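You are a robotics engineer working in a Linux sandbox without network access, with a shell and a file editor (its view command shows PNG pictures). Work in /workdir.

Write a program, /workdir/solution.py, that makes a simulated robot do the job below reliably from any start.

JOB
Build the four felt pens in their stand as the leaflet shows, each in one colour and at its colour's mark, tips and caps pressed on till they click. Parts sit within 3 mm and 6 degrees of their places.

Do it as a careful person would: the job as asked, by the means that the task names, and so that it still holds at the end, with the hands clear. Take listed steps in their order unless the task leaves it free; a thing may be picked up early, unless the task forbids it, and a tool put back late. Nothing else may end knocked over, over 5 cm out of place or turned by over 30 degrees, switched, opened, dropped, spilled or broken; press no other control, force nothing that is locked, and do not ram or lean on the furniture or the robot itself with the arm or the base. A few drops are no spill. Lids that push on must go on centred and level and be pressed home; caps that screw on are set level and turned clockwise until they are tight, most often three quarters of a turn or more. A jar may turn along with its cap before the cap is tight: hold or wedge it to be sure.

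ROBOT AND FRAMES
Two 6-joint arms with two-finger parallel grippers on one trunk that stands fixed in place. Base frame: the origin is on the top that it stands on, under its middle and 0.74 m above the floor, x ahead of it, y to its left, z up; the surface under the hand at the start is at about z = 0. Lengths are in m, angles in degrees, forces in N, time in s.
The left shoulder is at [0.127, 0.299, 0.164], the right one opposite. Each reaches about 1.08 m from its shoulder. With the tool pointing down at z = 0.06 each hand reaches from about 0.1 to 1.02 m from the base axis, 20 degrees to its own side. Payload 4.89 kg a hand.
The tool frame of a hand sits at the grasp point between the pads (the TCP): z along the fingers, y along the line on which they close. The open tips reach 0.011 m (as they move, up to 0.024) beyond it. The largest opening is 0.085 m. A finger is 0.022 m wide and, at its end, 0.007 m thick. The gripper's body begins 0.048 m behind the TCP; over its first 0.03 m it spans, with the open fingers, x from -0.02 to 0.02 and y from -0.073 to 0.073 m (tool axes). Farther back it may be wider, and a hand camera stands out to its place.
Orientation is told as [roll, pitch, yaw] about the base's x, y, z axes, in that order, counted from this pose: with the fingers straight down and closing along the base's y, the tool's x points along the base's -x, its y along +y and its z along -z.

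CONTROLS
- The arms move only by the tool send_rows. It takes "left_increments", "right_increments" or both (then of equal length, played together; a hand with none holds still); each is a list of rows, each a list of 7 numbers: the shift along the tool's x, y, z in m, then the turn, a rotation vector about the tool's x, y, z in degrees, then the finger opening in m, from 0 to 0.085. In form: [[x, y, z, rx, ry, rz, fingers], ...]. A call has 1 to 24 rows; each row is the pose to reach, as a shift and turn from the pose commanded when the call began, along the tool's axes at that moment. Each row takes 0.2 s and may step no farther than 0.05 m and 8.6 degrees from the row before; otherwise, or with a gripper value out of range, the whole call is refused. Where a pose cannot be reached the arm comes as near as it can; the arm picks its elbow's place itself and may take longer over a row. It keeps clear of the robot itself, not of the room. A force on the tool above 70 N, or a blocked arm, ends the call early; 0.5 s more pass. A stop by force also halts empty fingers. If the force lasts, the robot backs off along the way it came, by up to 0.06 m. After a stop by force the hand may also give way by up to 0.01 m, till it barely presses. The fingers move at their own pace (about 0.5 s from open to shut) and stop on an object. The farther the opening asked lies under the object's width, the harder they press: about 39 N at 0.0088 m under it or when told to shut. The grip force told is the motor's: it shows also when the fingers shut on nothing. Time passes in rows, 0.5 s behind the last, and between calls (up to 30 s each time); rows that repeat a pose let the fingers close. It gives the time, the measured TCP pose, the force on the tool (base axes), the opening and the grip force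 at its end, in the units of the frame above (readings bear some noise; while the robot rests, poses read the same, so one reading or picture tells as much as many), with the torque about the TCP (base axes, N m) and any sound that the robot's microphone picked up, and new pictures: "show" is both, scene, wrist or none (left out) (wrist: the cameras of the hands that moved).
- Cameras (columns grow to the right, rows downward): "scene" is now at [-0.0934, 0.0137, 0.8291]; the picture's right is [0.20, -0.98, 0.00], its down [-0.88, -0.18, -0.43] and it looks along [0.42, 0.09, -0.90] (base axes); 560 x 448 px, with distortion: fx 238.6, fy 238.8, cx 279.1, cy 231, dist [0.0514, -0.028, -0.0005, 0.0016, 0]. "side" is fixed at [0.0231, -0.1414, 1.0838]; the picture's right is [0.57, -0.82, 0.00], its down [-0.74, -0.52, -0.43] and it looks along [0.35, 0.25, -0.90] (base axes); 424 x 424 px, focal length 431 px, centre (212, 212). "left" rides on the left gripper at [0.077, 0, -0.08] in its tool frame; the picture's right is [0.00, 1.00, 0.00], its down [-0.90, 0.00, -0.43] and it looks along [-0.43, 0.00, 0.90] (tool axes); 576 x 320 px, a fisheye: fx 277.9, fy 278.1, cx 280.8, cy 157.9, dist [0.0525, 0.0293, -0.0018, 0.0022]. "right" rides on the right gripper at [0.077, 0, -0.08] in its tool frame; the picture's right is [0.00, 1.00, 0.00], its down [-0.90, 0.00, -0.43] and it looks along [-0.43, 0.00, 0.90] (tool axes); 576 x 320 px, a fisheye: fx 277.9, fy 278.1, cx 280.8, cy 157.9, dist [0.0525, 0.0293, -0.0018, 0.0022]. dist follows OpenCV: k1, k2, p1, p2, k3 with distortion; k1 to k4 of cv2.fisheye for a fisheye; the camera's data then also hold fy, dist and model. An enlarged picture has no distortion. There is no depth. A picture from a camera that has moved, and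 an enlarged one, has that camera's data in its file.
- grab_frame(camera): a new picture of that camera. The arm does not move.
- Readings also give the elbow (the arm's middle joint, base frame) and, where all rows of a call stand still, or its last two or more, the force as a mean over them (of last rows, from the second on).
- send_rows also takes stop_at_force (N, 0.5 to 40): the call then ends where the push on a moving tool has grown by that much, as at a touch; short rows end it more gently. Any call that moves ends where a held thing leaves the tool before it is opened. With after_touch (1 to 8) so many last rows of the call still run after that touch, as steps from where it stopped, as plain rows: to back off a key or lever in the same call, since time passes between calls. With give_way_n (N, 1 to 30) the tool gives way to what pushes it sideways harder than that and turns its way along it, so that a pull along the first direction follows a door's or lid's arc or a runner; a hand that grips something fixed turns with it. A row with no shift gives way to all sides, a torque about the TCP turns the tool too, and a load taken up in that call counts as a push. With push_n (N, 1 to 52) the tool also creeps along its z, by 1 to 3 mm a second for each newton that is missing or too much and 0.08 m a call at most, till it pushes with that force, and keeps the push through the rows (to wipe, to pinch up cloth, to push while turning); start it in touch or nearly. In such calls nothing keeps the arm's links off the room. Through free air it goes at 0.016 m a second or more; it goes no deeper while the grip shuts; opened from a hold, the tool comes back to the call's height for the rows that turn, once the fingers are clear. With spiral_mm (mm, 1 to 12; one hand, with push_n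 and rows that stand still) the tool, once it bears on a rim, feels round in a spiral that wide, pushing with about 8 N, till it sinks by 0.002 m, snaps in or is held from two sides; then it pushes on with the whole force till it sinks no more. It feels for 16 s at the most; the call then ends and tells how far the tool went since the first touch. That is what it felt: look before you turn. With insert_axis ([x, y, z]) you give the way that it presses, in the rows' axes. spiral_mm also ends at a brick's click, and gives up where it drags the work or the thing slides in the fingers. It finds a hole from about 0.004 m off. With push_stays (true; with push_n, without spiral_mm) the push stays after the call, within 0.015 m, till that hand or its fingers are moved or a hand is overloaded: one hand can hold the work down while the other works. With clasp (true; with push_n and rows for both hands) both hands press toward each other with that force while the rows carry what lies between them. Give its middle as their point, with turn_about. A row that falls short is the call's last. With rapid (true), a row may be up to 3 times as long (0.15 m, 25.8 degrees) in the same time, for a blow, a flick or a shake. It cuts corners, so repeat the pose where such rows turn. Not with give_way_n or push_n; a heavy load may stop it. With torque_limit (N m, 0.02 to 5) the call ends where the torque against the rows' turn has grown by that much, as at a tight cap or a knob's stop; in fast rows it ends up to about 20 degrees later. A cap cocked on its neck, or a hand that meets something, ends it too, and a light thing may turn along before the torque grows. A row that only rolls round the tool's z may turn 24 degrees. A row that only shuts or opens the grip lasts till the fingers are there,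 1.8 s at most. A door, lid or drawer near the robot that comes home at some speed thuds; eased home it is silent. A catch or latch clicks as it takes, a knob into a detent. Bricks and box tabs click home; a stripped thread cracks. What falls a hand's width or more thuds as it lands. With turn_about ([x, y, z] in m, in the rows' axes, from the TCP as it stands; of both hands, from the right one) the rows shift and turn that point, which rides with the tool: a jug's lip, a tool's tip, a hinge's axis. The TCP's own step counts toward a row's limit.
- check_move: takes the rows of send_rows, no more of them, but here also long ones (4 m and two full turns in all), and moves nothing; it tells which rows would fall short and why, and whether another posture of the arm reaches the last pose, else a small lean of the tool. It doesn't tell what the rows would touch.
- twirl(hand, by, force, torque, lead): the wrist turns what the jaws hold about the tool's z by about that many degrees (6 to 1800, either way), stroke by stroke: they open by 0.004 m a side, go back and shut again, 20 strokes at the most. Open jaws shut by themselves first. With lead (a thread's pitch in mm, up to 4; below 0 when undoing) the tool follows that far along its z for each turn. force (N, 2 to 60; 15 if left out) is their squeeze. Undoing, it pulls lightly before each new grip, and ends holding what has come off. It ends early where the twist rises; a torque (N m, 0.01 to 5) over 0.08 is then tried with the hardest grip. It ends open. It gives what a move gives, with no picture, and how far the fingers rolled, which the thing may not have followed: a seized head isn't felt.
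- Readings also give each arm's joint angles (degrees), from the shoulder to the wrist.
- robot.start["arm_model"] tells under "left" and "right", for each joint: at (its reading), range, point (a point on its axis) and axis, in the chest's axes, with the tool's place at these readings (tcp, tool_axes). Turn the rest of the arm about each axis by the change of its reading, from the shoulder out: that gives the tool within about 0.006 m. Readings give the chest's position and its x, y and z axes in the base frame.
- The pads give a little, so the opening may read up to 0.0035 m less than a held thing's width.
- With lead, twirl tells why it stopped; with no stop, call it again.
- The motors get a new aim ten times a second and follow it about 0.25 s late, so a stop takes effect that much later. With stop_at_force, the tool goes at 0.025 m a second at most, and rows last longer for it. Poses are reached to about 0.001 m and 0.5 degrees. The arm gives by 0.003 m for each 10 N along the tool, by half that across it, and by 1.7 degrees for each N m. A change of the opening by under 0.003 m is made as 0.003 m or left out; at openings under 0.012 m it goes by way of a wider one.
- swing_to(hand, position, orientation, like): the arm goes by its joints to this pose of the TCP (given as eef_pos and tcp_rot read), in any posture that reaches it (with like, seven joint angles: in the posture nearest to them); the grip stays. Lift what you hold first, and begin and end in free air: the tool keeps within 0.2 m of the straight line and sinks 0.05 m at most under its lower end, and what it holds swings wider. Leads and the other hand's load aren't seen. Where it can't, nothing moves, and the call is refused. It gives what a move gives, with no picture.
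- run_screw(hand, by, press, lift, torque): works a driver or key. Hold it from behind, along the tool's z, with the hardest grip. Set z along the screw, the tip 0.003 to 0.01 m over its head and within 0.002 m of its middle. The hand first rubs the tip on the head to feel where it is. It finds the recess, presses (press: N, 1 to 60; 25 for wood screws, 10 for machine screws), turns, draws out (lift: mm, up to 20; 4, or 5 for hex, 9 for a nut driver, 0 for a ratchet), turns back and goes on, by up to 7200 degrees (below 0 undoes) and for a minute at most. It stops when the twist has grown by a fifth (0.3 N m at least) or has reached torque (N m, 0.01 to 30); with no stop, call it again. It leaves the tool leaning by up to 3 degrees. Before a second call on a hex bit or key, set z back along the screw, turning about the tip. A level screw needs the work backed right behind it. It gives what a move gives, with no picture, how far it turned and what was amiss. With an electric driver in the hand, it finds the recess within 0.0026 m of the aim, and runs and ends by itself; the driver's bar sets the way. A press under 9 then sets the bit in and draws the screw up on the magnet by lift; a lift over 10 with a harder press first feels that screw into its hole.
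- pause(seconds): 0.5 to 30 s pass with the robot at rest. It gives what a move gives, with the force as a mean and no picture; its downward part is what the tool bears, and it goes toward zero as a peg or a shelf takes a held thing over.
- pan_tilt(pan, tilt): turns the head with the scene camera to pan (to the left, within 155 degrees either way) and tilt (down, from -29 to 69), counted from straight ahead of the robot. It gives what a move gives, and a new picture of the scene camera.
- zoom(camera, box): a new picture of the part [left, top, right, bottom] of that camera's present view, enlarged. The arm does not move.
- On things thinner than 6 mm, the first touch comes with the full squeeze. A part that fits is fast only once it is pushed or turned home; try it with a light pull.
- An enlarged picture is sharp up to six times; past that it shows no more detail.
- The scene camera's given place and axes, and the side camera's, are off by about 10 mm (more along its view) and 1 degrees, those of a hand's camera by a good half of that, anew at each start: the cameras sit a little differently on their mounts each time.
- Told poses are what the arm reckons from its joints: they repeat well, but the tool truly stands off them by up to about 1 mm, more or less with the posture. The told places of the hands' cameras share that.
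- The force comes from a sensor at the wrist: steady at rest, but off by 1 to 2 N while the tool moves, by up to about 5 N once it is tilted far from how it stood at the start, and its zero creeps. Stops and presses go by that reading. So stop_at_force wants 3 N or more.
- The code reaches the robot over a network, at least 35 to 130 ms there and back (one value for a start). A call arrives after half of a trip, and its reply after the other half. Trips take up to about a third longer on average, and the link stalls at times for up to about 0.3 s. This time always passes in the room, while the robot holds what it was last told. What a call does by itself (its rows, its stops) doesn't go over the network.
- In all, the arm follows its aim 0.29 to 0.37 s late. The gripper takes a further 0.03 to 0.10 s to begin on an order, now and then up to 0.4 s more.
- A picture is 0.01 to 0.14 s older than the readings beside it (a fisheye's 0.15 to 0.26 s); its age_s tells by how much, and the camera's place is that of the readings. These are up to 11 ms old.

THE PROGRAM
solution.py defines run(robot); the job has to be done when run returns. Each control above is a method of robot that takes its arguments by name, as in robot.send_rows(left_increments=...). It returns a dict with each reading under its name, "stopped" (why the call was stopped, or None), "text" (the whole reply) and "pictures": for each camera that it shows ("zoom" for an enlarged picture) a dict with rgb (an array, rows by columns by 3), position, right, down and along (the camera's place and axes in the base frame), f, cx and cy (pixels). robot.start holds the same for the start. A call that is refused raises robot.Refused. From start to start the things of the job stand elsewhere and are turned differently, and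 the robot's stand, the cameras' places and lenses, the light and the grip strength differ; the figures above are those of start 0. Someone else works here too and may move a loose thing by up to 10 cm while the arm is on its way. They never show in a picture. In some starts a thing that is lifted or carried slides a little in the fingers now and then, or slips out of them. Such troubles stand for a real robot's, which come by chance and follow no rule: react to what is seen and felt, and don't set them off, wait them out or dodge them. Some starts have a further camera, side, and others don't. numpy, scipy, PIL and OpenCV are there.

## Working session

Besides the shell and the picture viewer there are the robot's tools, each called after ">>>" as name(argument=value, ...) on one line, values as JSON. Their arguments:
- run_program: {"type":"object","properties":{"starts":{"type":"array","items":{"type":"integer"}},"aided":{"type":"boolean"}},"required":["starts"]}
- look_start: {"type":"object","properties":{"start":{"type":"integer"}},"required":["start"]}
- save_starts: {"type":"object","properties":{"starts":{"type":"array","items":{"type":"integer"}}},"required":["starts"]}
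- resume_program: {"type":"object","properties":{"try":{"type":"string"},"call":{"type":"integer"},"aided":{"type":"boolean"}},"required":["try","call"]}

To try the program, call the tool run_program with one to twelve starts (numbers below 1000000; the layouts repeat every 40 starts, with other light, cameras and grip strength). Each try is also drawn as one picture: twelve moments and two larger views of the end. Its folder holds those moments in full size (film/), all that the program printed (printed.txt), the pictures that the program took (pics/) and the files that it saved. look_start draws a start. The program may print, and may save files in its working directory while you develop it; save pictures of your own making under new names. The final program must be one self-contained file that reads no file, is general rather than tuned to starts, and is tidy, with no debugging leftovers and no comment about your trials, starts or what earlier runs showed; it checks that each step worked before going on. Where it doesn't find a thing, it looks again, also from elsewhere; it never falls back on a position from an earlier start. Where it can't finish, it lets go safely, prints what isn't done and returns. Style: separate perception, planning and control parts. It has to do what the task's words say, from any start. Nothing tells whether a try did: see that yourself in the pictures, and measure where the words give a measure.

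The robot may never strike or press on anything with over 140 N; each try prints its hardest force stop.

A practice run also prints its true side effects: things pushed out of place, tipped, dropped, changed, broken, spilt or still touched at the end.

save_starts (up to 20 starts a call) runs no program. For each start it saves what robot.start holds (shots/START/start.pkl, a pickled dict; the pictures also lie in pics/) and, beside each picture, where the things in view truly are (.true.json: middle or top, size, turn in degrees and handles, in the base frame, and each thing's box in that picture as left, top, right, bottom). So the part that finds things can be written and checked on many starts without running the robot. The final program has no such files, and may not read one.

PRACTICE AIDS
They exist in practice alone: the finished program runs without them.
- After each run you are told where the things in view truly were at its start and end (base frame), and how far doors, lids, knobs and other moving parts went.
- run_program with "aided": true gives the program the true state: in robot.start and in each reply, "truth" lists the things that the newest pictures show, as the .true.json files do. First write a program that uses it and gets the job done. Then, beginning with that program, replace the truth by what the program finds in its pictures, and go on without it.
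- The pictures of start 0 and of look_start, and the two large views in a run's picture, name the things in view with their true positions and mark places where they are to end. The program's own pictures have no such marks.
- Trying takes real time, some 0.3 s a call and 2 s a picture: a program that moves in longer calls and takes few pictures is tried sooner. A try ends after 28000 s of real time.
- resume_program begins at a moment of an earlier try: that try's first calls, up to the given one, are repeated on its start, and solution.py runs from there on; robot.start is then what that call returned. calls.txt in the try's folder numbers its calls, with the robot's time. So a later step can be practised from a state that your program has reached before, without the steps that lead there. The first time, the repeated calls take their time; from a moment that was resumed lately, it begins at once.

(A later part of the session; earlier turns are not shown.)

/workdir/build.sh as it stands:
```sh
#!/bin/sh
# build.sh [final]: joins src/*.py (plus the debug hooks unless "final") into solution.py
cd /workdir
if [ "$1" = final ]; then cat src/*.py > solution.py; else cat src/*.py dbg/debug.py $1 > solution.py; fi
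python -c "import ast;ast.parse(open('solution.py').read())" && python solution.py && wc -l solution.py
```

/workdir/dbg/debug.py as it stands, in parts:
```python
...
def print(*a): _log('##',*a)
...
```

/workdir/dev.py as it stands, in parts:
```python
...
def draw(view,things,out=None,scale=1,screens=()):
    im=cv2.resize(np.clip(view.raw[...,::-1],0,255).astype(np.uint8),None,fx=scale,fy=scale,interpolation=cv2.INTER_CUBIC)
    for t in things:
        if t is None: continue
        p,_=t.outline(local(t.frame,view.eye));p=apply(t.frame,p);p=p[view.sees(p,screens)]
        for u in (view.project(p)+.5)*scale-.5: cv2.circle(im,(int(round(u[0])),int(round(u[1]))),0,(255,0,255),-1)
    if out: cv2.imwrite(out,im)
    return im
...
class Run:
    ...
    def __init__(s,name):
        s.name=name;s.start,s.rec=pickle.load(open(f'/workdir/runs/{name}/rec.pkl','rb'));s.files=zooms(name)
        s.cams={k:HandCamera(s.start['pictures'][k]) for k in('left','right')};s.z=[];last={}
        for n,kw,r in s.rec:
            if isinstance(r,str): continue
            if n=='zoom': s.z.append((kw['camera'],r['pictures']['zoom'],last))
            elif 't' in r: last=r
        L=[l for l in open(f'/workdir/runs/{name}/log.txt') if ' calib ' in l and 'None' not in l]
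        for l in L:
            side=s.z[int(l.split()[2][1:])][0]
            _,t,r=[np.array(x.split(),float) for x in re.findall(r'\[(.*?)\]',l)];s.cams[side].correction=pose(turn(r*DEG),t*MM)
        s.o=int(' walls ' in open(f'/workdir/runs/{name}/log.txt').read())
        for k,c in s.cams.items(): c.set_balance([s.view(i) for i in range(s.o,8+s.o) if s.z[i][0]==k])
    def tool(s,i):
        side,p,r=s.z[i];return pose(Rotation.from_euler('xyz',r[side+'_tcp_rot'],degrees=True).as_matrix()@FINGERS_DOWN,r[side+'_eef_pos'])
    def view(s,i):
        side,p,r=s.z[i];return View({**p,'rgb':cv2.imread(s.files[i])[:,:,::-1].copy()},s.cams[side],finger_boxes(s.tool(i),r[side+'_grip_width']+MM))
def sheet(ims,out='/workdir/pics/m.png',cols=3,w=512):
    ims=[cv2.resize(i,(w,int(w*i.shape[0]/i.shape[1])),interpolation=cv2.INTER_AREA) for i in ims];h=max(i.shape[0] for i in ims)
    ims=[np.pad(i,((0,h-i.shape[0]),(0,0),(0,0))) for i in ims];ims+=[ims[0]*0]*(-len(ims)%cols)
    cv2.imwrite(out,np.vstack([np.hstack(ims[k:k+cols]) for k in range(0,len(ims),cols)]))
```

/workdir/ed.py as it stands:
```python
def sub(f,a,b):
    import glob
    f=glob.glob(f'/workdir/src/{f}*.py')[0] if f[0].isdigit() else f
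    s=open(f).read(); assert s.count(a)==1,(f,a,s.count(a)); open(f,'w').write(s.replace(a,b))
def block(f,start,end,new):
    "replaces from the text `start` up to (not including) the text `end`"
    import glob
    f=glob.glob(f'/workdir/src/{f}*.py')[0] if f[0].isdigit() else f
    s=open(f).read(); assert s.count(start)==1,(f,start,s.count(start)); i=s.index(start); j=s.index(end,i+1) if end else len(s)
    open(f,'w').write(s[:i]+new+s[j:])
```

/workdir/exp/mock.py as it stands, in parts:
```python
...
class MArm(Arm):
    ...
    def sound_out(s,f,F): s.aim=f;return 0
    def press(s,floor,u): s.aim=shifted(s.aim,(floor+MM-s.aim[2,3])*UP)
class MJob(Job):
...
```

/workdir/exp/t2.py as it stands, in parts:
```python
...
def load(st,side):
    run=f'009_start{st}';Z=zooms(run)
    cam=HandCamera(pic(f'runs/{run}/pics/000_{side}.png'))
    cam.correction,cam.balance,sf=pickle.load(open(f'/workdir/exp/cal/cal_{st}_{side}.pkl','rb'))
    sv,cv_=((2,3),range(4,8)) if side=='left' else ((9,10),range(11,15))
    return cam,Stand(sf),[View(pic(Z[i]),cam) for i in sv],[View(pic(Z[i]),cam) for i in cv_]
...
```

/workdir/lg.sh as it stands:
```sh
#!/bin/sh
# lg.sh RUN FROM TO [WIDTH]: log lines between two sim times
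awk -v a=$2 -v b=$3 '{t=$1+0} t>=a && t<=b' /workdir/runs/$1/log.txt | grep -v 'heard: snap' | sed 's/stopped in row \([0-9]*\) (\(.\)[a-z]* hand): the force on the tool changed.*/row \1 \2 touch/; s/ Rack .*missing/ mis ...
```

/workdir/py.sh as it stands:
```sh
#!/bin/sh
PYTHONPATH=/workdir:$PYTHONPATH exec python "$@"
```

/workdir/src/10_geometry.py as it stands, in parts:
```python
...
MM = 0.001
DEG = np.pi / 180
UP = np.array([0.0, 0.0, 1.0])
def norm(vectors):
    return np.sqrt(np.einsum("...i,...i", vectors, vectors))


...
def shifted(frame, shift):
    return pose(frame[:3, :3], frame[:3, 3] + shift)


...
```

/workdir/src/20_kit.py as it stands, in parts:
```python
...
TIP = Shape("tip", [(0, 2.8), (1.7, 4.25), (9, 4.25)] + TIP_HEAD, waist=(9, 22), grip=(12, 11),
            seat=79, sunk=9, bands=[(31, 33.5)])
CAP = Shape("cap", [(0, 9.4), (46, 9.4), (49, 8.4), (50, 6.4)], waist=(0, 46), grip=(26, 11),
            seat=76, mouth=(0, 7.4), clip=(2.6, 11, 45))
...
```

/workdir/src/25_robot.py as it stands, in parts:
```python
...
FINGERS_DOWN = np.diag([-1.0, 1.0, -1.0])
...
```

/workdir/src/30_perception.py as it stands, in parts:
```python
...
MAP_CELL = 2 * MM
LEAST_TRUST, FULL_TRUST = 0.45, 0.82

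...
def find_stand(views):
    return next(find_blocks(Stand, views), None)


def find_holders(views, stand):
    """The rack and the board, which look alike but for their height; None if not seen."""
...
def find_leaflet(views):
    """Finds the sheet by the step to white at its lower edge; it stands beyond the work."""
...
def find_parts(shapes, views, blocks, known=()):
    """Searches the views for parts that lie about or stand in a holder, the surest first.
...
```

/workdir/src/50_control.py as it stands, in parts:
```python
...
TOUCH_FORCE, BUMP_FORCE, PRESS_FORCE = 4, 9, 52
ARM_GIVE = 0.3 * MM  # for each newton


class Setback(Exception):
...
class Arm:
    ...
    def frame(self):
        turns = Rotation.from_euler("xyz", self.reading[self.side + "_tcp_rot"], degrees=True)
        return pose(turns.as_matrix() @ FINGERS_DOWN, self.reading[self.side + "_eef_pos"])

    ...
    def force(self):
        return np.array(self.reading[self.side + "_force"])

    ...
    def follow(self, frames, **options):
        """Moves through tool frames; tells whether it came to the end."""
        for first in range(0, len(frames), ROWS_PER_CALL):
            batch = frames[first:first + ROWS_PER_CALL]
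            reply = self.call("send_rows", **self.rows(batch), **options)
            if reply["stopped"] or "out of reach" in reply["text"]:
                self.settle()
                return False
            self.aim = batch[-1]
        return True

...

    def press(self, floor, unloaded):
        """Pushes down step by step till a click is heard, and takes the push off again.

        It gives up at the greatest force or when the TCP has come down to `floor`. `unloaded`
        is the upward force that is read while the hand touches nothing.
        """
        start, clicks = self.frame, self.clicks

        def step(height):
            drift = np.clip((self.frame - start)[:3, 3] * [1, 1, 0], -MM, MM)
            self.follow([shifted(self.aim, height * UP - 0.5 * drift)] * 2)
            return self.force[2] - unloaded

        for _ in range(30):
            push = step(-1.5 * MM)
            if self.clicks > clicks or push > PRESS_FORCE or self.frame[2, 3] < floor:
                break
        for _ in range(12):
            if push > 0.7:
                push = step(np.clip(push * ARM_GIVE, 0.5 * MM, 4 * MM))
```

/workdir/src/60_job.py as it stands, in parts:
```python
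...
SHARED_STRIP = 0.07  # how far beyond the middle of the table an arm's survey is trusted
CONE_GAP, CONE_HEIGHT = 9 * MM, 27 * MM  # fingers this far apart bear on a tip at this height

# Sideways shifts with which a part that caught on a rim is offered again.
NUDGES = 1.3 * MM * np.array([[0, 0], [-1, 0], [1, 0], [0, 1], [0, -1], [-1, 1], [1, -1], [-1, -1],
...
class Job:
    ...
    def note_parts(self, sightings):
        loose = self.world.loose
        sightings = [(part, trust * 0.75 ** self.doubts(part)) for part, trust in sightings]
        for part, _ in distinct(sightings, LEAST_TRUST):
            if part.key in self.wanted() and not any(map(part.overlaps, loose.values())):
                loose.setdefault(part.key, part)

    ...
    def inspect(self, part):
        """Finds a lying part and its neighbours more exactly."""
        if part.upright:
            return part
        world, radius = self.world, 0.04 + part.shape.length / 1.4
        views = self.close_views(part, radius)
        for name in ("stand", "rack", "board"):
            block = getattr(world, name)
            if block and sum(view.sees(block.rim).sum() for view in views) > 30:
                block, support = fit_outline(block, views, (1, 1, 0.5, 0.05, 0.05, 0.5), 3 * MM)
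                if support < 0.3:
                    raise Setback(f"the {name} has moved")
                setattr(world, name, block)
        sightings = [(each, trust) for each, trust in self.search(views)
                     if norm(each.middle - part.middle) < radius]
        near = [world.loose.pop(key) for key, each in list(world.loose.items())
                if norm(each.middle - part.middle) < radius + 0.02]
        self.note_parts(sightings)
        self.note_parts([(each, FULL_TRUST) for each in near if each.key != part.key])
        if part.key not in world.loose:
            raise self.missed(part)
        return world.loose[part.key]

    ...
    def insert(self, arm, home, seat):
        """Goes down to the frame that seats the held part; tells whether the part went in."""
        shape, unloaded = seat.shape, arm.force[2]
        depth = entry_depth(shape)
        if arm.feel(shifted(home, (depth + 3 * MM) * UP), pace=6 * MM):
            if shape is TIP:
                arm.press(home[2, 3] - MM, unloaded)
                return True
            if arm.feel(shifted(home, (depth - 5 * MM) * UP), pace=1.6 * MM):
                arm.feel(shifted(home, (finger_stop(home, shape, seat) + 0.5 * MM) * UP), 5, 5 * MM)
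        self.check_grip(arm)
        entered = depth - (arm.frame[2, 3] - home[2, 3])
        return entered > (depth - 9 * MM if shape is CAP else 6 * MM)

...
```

```bash
cd /workdir && grep -B7 "slipped" runs/027_start81/log.txt | grep -v "last fits\|Looking" | cut -c1-200; grep -B6 "slipped" runs/027_start91/log.txt runs/027_start54/log.txt -h | grep -v "last fits\|Looking" | cut -c1-200
```

```text
949s c598 z68 pick False left green cap w [23.2] None
967s c604 z69   confirm right green cap [0.7 -0.3 0.0] 0.99 tilt 1 open [27.6]
978s c611 z69 pick True right green cap w [21.2] [-11.4 0.2 17.0][1.00 -0.00 0.00]
982s c613 z69   stop: stopped in row 12 (right hand): the held thing left the tool; the commanded pose is now the measured one
982s c613 z69   heard: thud
987s c617 z69 ## The green cap slipped out of the fingers.
--
1072s c667 z79 pick False left green cap w [85.3] None
1082s c672 z80   confirm right green cap [-0.3 -0.1 0.0] 0.97 tilt 33 open [34.2]
1094s c679 z80 pick True right green cap w [18.8] [-13.1 -0.4 14.2][0.87 0.00 0.50]
1098s c681 z80   stop: stopped in row 16 (right hand): the held thing left the tool; the commanded pose is now the measured one
1098s c681 z80   heard: thud
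1103s c685 z80 ## The green cap slipped out of the fingers.
--
1494s c932 z112 inspect green cap [507.7 -318.0 8.9] yaw 155 pitch 1.6 moved [-1.7 0.5 1.0]
1512s c939 z113   confirm right green cap [0.1 -0.5 0.0] 0.94 tilt 43 open [36.0]
1523s c946 z113 pick True right green cap w [18.3] [16.5 0.2 42.2][-0.70 -0.00 -0.71]
1525s c948 z113   stop: stopped in row 6 (right hand): the held thing left the tool; the commanded pose is now the measured one
1525s c948 z113   heard: thud
1531s c952 z113 ## The green cap slipped out of the fingers.
726s c424 z53 pick False left green tip w [0.0] None
739s c430 z54   confirm right green tip [-0.1 0.3 0.0] 0.91 tilt 32 open [16.0]
748s c435 z54 pick True right green tip w [13.6] [-4.2 -0.1 30.7][0.87 -0.00 -0.50]
758s c438 z54   stop: stopped in row 18 (right hand): the held thing left the tool; the commanded pose is now the measured one
763s c442 z54 ## The green tip slipped out of the fingers.
--
1098s c638 z77   confirm right red cap [-0.1 0.8 -0.0] 0.83 tilt 12 open [32.1]
1109s c645 z77 pick True right red cap w [21.6] [14.0 0.1 15.1][-0.94 -0.00 0.35]
1118s c648 z77   stop: stopped in row 18 (right hand): the held thing left the tool; the commanded pose is now the measured one
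1123s c652 z77   stop: stopped in row 4 (right hand): the held thing left the tool; the commanded pose is now the measured one
1124s c653 z77 ## The red cap slipped out of the fingers.
--
1009s c591 z73   stop: stopped in row 8 (right hand): the force on the tool changed by as much as was asked; the commanded pose now l
1017s c597 z73 pick True right red tip w [13.1] [4.3 -0.5 32.5][-0.70 -0.00 -0.71]
1021s c599 z73   stop: stopped in row 19 (right hand): the held thing left the tool; the commanded pose is now the measured one
1021s c599 z73   heard: thud
1027s c603 z73 ## The red tip slipped out of the fingers.
```

```bash
cd /workdir && cat > exp/h2.py <<'EOF'
from dev import *
A=Run('027_start47');B=Run('027_start54')
sheet([draw(A.view(z),[]) for z in (50,51,117,120)]+[draw(B.view(101),[])],cols=3,w=400)
EOF
./py.sh exp/h2.py; ./lg.sh 027_start47 776 1292 | grep -v "seen\|held\|stop" | cut -c1-150 | head -50
```

```text
776s c486 z68 stock Stand [322.2 10.0 -0.4] -60.5 missing ['red tip']
802s c496 z70 inspect green tip [212.3 -346.5 6.3] yaw 159 pitch 0.4 moved [0.4 0.2 -0.3]
802s c496 z70 pick False right green tip w [85.0] None
802s c496 z70 pick False left green tip w [85.3] None
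816s c502 z71   confirm right green tip [-0.8 -0.1 0.0] 0.87 tilt 23 open [24.4]
826s c509 z71 pick True right green tip w [13.3] [22.4 -0.1 17.5][-0.94 -0.00 0.34]
841s c515 z71 laid [419.9 -424.5 80.9]
852s c524 z73 inspect green tip [419.9 -419.9 6.6] yaw 90 pitch -1.0 moved [-0.1 0.1 -0.1]
861s c529 z74   confirm right green tip [-0.2 0.5 0.0] 0.94 tilt 46 open [25.4]
871s c536 z74 pick True right green tip w [13.3] [4.9 0.0 32.9][-0.71 -0.01 -0.70]
882s c541 z75   seat [292.0 82.0 83.0] stand 0.00 [0.0 0.0 0.0] pen 0.84 [1.0 -0.0 0.2]
904s c561 z75   press 0 zero 0.0 10.8/0 9.7/0 9.4/4 8.6/5 8.2/7 7.4/9 7.0/11 6.8/12 5.7/15 5.2/19 4.9/21 4.6/22 3.7/24 1.6/23 0.6/23 -1.1/24 -0.9/14 -
904s c561 z75 insert True green tip off [0.2 -0.2 -1.5] F [1.2 -0.6 0.4]
918s c571 z76   gap [2.0] F [0.3 -0.4 0.2] stand 0.87 [0.4 -0.1 0.1]
936s c586 z76   press 1 zero -0.1 5.9/3 5.8/5 5.2/9 4.9/11 4.4/13 3.9/15 3.2/18 3.2/20 3.1/22 2.5/20 -0.3/23 -0.2/14 -0.1/5 -0.6/2
939s c588 z76 DONE green tip 1
951s c597 z78 inspect blue tip [207.2 -201.2 6.6] yaw -70 pitch -0.5 moved [0.4 0.1 0.3]
951s c597 z78 pick False right blue tip w [85.3] None
979s c606 z79   confirm left blue tip [-0.0 -0.6 0.0] 0.98 tilt 46 open [20.3]
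988s c612 z79 pick True left blue tip w [13.7] [4.9 0.5 32.4][-0.71 0.00 -0.71]
997s c617 z80   seat [368.4 -53.7 82.7] stand 0.00 [0.0 0.0 0.0] pen 0.90 [0.2 0.3 0.1]
1016s c634 z80   press 1 zero 2.3 11.5/3 10.4/3 9.5/5 9.0/7 8.1/8 7.6/11 6.4/12 6.0/14 5.6/17 4.6/20 1.5/15 1.8/7 2.0/4 2.8/4 2.9/3 4.0/3
1016s c634 z80 insert True blue tip off [0.2 -0.7 3.0] F [0.8 0.9 2.8]
1019s c636 z80 DONE blue tip 1
1048s c650 z82 inspect black tip [240.8 -225.4 6.3] yaw 72 pitch -0.8 moved [-0.2 0.0 -0.5]
1048s c650 z82 pick False right black tip w [85.3] None
1048s c650 z82 pick False left black tip w [23.0] None
1048s c650 z82 pick False right black tip w [85.3] None
1048s c650 z82 pick False left black tip w [23.0] None
1064s c656 z83   confirm right black tip [-0.8 -0.1 0.0] 0.82 tilt 0 open [30.0]
1069s c660 z83   gap [0.6] F [0.3 -0.9 1.1] stand 0.00 [0.0 0.0 0.0]
1074s c663 z83 roll True black tip
1085s c672 z85 inspect black tip [235.9 -223.8 7.2] yaw 72 pitch -1.0 moved [-0.2 0.1 0.9]
1085s c672 z85 pick False right black tip w [85.3] None
1085s c672 z85 pick False left black tip w [23.0] None
1085s c672 z85 pick False right black tip w [85.3] None
1085s c672 z85 pick False left black tip w [23.0] None
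1095s c677 z86   confirm right black tip [0.1 -0.6 -0.0] 0.97 tilt 0 open [30.0]
1101s c681 z86   gap [-1.2] F [0.4 -0.9 0.0] stand 0.00 [0.0 0.0 0.0]
1107s c684 z86 roll True black tip
1219s c784 z110 stock Stand [322.3 9.9 0.0] -60.5 missing []
1273s c796 z112 inspect red tip [119.6 -88.0 6.1] yaw -147 pitch -0.7 moved [0.3 0.1 -0.8]
1273s c796 z112 pick False right red tip w [85.3] None
1273s c796 z112 pick False left red tip w [85.3] None
1281s c801 z113   confirm right red tip [0.0 0.2 0.0] 0.97 tilt 29 open [25.0]
1292s c808 z113 pick True right red tip w [13.3] [-18.8 -0.1 13.6][0.87 -0.01 0.50]
```

View /workdir/pics/m.png

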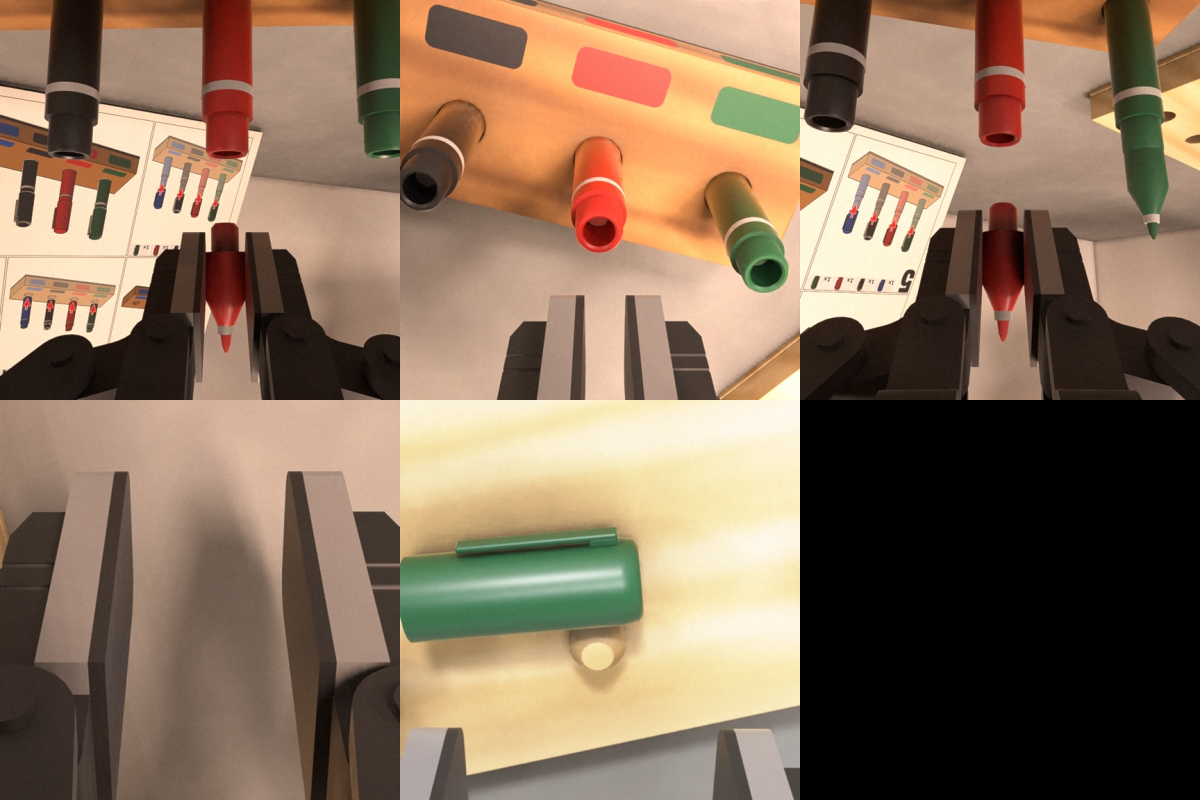

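```bash
cd /workdir; cat > exp/tips.py <<'EOF'
"tip press statistics"
from dev import *
rows=[]
for f in sorted(glob.glob('/workdir/runs/0*/log.txt')):
    run=f.split('/')[-2]
    if int(run[:3])<int(sys.argv[1]): continue
    L=open(f).read().split('\n');rec=None
    for i,l in enumerate(L):
        if ' insert ' in l and ' tip ' in l:
            rec=rec or pickle.load(open(f.replace('log.txt','rec.pkl'),'rb'))[1]
            pk=[x for x in L[:i] if ' pick True' in x][-1];side=pk.split()[5];ax=np.array(re.findall(r'\[(.*?)\]',pk)[-1].split(),float)
            st=[x for x in L[:i] if '  seat ' in x][-1];c0=int(st.split()[1][1:]);c1=int(l.split()[1][1:])
            R=[r for n,k,r in rec[c0:c1] if n=='send_rows'];P=np.array([r[side+'_eef_pos'] for r in R])*1e3;F=np.array([r[side+'_force'] for r in R]);F=F-F[1 if len(F)>1 else 0]
            M=Rotation.from_euler('xyz',R[0][side+'_tcp_rot'],degrees=True).as_matrix()@FINGERS_DOWN;A=np.c_[np.cross(M[:,1],UP),M[:,1]]
            k=F[:,2].argmax();f_=np.maximum.accumulate(F[:k+1,2])+np.arange(k+1)*1e-3
            adv=np.interp(2,f_,P[:k+1,2])-np.interp(10,f_,P[:k+1,2]);k10=np.searchsorted(f_,8).clip(0,k)
            pr=[x for x in L[i-2:i] if ' press ' in x]
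            nxt=next((x for x in L[i+1:] if 'DONE' in x or '##' in x or ' insert ' in x),'')
            rows.append((adv,run,l.split()[0],round(np.arcsin(-ax[0])/DEG),pr[0].split()[4] if pr else '-',round(F[k,2]),F[k10]@A,(P[k]-P[0])@A,np.array(re.findall(r'\[(.*?)\]',st)[-1].split(),float)@A,'ok' if 'DONE' in nxt else nxt[12:70]))
rows.sort(key=lambda r:r[0]);print(len(rows))
for n,r in enumerate(rows):
    if n<12 or r[-1]!='ok': print(f'{r[0]:.2f}',*r[1:])
for s in sorted({r[3] for r in rows}):
    X=[r for r in rows if r[3]==s];print(s,len(X),'F',np.mean([r[6] for r in X],0),np.std([r[6] for r in X],0),'drift',np.mean([r[7] for r in X],0),np.std([r[7] for r in X],0),'pen',np.mean([r[8] for r in X],0),np.std([r[8] for r in X],0),'noclick',sum(r[4]=='0' for r in X))
EOF
./py.sh exp/tips.py 22
```

```text
192
0.58 027_start47 633s 55 0 17 [-0.1  0.1] [-1.2 -0.4] [1.1 0.1] 1 ## Looking again, since the stand has moved.
1.71 026_start56 3989s 45 1 25 [-0.5  0.1] [ 0.2 -0.4] [0.4 0.1] ok
1.81 025_start45 1186s 55 0 24 [-0.1 -0.2] [-0.7 -0.6] [ 0.9 -1. ] ok
1.85 022_start10 1310s 66 1 24 [ 0.2 -0. ] [-0.4 -0.1] [-0.2 -0.1] ok
1.87 023_start28 679s 66 0 25 [-0.2 -0.1] [-0.2  0.1] [ 0.2 -0.9] ok
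1.89 027_start98 712s 0 0 20 [-0.4  0.5] [ 0.5 -0. ] [0.5 0.1] ok
1.93 024_start8 772s 0 0 20 [0.4 0. ] [ 0.4 -0.4] [ 0.5 -0.5] ok
1.97 026_start58 765s 55 1 22 [-0.1 -0.3] [ 0.1 -0.2] [ 0.5 -0.3] ok
1.98 025_start24 634s -1 0 25 [-0.2 -0.1] [ 0.1 -0. ] [ 0.2 -0.4] ok
1.98 024_start22 604s 0 1 22 [-0.4 -0.5] [0.4 0.1] [0.3 0.3] ok
1.98 023_start24 968s 0 0 25 [-0.2  0.2] [-0.6  0.3] [ 0.1 -0.1] ok
2.05 026_start46 1323s 55 1 23 [-0.2 -0.1] [ 0.3 -0.2] [ 0.4 -0. ] ok
-60 3 F [-0.1 -0.2] [0.5 0.2] drift [0.1 0.2] [0.2 0.2] pen [-0.1 -0.5] [0.2 0.2] noclick 0
-59 1 F [0.2 0.7] [0. 0.] drift [ 0.7 -0.1] [0. 0.] pen [ 0.4 -0.2] [0. 0.] noclick 0
-1 6 F [0.1 0.1] [0.4 0.2] drift [0.2 0. ] [0.3 0.3] pen [ 0.1 -0.2] [0.3 0.3] noclick 1
0 55 F [-0.  -0.1] [0.4 0.3] drift [0.3 0. ] [0.3 0.3] pen [ 0.1 -0.1] [0.2 0.2] noclick 7
1 4 F [0.2 0.3] [0.2 0.5] drift [ 0.3 -0. ] [0.2 0.2] pen [ 0.2 -0.1] [0.2 0.2] noclick 1
44 7 F [0.1 0.1] [0.4 0.4] drift [0.1 0.2] [0.3 0.2] pen [0.2 0.2] [0.5 0.4] noclick 1
45 57 F [-0.1  0. ] [0.4 0.3] drift [-0.1  0. ] [0.3 0.4] pen [ 0.4 -0.1] [0.3 0.4] noclick 5
54 1 F [ 0.3 -0.2] [0. 0.] drift [-0.3  0.2] [0. 0.] pen [ 0.3 -0.4] [0. 0.] noclick 0
55 45 F [-0.1 -0.1] [0.4 0.4] drift [-0.2 -0. ] [0.4 0.4] pen [ 0.4 -0. ] [0.4 0.4] noclick 4
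64 1 F [-0.  -0.6] [0. 0.] drift [0.3 0.1] [0. 0.] pen [-0.2 -0.1] [0. 0.] noclick 0
66 12 F [0.1 0. ] [0.4 0.6] drift [-0.2  0. ] [0.3 0.3] pen [ 0.2 -0.2] [0.4 0.4] noclick 2
```

```bash
cd /workdir && sed -i 's/np.interp(10,f_/np.interp(7,f_/; s/n<12/n<6/' exp/tips.py && ./py.sh exp/tips.py 22 | head -7 | cut -c1-60; grep -n "seen" runs/027_start54/log.txt | sed -n '1,40p' | awk '$1+0>150' | head -4 | cut -c1-200
```

```text
192
0.25 027_start47 633s 55 0 17 [-0.1  0.1] [-1.2 -0.4] [1.1 0
1.08 026_start56 3989s 45 1 25 [-0.5  0.1] [ 0.2 -0.4] [0.4 
1.19 025_start45 1186s 55 0 24 [-0.1 -0.2] [-0.7 -0.6] [ 0.9
1.25 026_start46 1323s 55 1 23 [-0.2 -0.1] [ 0.3 -0.2] [ 0.4
1.29 022_start18 617s 55 1 15 [ 0.8 -0.2] [-0.4 -0.1] [0.  0
1.30 022_start10 1310s 66 1 24 [ 0.2 -0. ] [-0.4 -0.1] [-0.2
153:988s c582 z72   seen red-tip:0.95
163:1082s c640 z81   seen blu-cap:0.89 gre-cap:0.89 blu-tip:0.87 red-tip:0.82 red-cap:0.79 bla-cap:0.77 blu-tip:0.65 red-cap:0.64 bla-tip:0.54
164:1082s c640 z81   seen blu-tip:0.85 red-tip:0.84 red-cap:0.84 bla-tip:0.52 gre-cap:0.51
166:1130s c653 z83   seen blu-tip:0.90
```

```bash
cd /workdir && cat > /tmp/e1.py <<'EOF'
from ed import *
block('50','    def press(self, floor, unloaded):',None,'''    def press(self, floor, unloaded, least_give=0.0):
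        """Pushes down step by step till a click is heard, and takes the push off again.

        It gives up at the greatest force or when the TCP has come down to `floor`. `unloaded`
        is the upward force that is read while the hand touches nothing. It tells False, without
        pushing harder, if what it met gave less than `least_give` to a light push.
        """
        start, clicks = self.frame, self.clicks
        pushes, heights = [0.0], [start[2, 3]]

        def step(height):
            drift = np.clip((self.frame - start)[:3, 3] * [1, 1, 0], -MM, MM)
            self.follow([shifted(self.aim, height * UP - 0.5 * drift)] * 2)
            return self.force[2] - unloaded

        for _ in range(30):
            push = step(-1.5 * MM)
            pushes.append(max(push, pushes[-1] + 1e-3))
            heights.append(self.frame[2, 3])
            give = np.ptp(np.interp(LIGHT_PUSH, pushes, heights))
            blocked = push > LIGHT_PUSH[1] and give < least_give
            if blocked or self.clicks > clicks or push > PRESS_FORCE or heights[-1] < floor:
                break
        for _ in range(12):
            if push > 0.7:
                push = step(np.clip(push * ARM_GIVE, 0.5 * MM, 4 * MM))
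        return not blocked


''')
sub('50','''ARM_GIVE = 0.3 * MM  # for each newton
''','''ARM_GIVE = 0.3 * MM  # for each newton
LIGHT_PUSH = 2, 7  # the forces between which it is felt how much a thing gives
''')
sub('60','''                arm.press(home[2, 3] - MM, unloaded)
                return True
''','''                return arm.press(home[2, 3] - MM, unloaded, TIP_GIVE)
''')
sub('60','''at this height
''','''at this height
TIP_GIVE = 0.6 * MM  # a tip that gives less to a light push stands on the barrel's rim
''')
EOF
./py.sh /tmp/e1.py; ./lg.sh 027_start54 1082 1400 | grep -E "seen|inspect"; cat > exp/h2.py <<'EOF'
from dev import *
R=Run('027_start54');V=[R.view(z) for z in range(74,82)];stand=find_stand(V);B=[stand,*find_holders(V,stand)];lf=find_leaflet(V)
p=np.array([327,-188,25])*MM;known=stand.prints+lf.solids;ims=[]
L=[l for l in open('runs/027_start54/log.txt') if ' seen ' in l and 1100<int(l.split('s')[0])<1460 and 'gre-cap' in l]
for W in [V[:4]]+[[R.view(int(l.split()[2][1:])-k) for k in (1,0)] for l in L]:
    r=[(q,t) for q,t in find_parts([TIP,CAP],W,B,known) if norm(q.middle-p)<.03]
    print([(str(q),q.middle*1e3,q.axis,round(t,2)) for q,t in r])
    if len(W)==2: ims+=[draw(v,[q for q,t in r]) for v in W]
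sheet(ims,cols=4,w=300)
EOF
./py.sh exp/h2.py
```

```text
1082s c640 z81   seen blu-cap:0.89 gre-cap:0.89 blu-tip:0.87 red-tip:0.82 red-cap:0.79 bla-cap:0.77 blu-tip:0.65 red-cap:0.64 bla-tip:0.54
1082s c640 z81   seen blu-tip:0.85 red-tip:0.84 red-cap:0.84 bla-tip:0.52 gre-cap:0.51
1130s c653 z83   seen blu-tip:0.90
1130s c653 z83 inspect blue tip [217.3 -135.7 6.5] yaw -61 pitch -1.2 moved [0.0 -0.1 -0.7]
1215s c701 z87   seen red-tip:0.94
1215s c701 z87 inspect red tip [219.8 61.0 7.0] yaw -74 pitch -0.4 moved [-0.1 0.1 1.1]
1274s c731 z90   seen red-tip:0.93
1274s c731 z90 inspect red tip [200.5 81.8 6.9] yaw 59 pitch 0.0 moved [0.5 1.8 0.2]
1357s c780 z94   seen red-cap:0.83 gre-cap:0.46
1357s c780 z94 inspect red cap [391.8 -138.4 19.0] yaw -29 pitch -29.4 moved [0.1 -0.3 -0.3]
[('green cap', array([ 328.7, -187.5,   25.4]), array([0.1, 1. , 0. ]), 0.88)]
[]
```

View /workdir/pics/m.png

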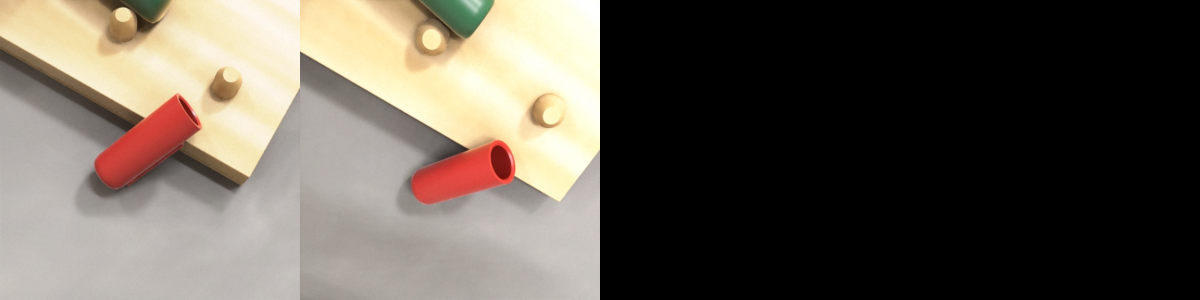

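```bash
cd /workdir && cat > /tmp/e1.py <<'EOF'
from ed import *
sub('60','''        self.note_parts(sightings)
        self.note_parts([(each, FULL_TRUST) for each in near if each.key != part.key])
''','''        self.note_parts(sightings + [(each, FAIR_TRUST) for each in near if each.key != part.key])
''')
sub('30','LEAST_TRUST, FULL_TRUST = 0.45, 0.82','LEAST_TRUST, FAIR_TRUST, FULL_TRUST = 0.45, 0.65, 0.82')
EOF
./py.sh /tmp/e1.py; sed -i 's/def press(s,floor,u): s.aim=shifted(s.aim,(floor+MM-s.aim\[2,3\])\*UP)/def press(s,floor,u,g=0): s.aim=shifted(s.aim,(floor+MM-s.aim[2,3])*UP);return True/' exp/mock.py; ./py.sh exp/mock.py 0 2; ./build.sh
```

```text
0 12s R RlayR R R Lt Rt Rt Rt
1 12s R R R L Rtt Rt Rt Lt
2480 solution.py
```

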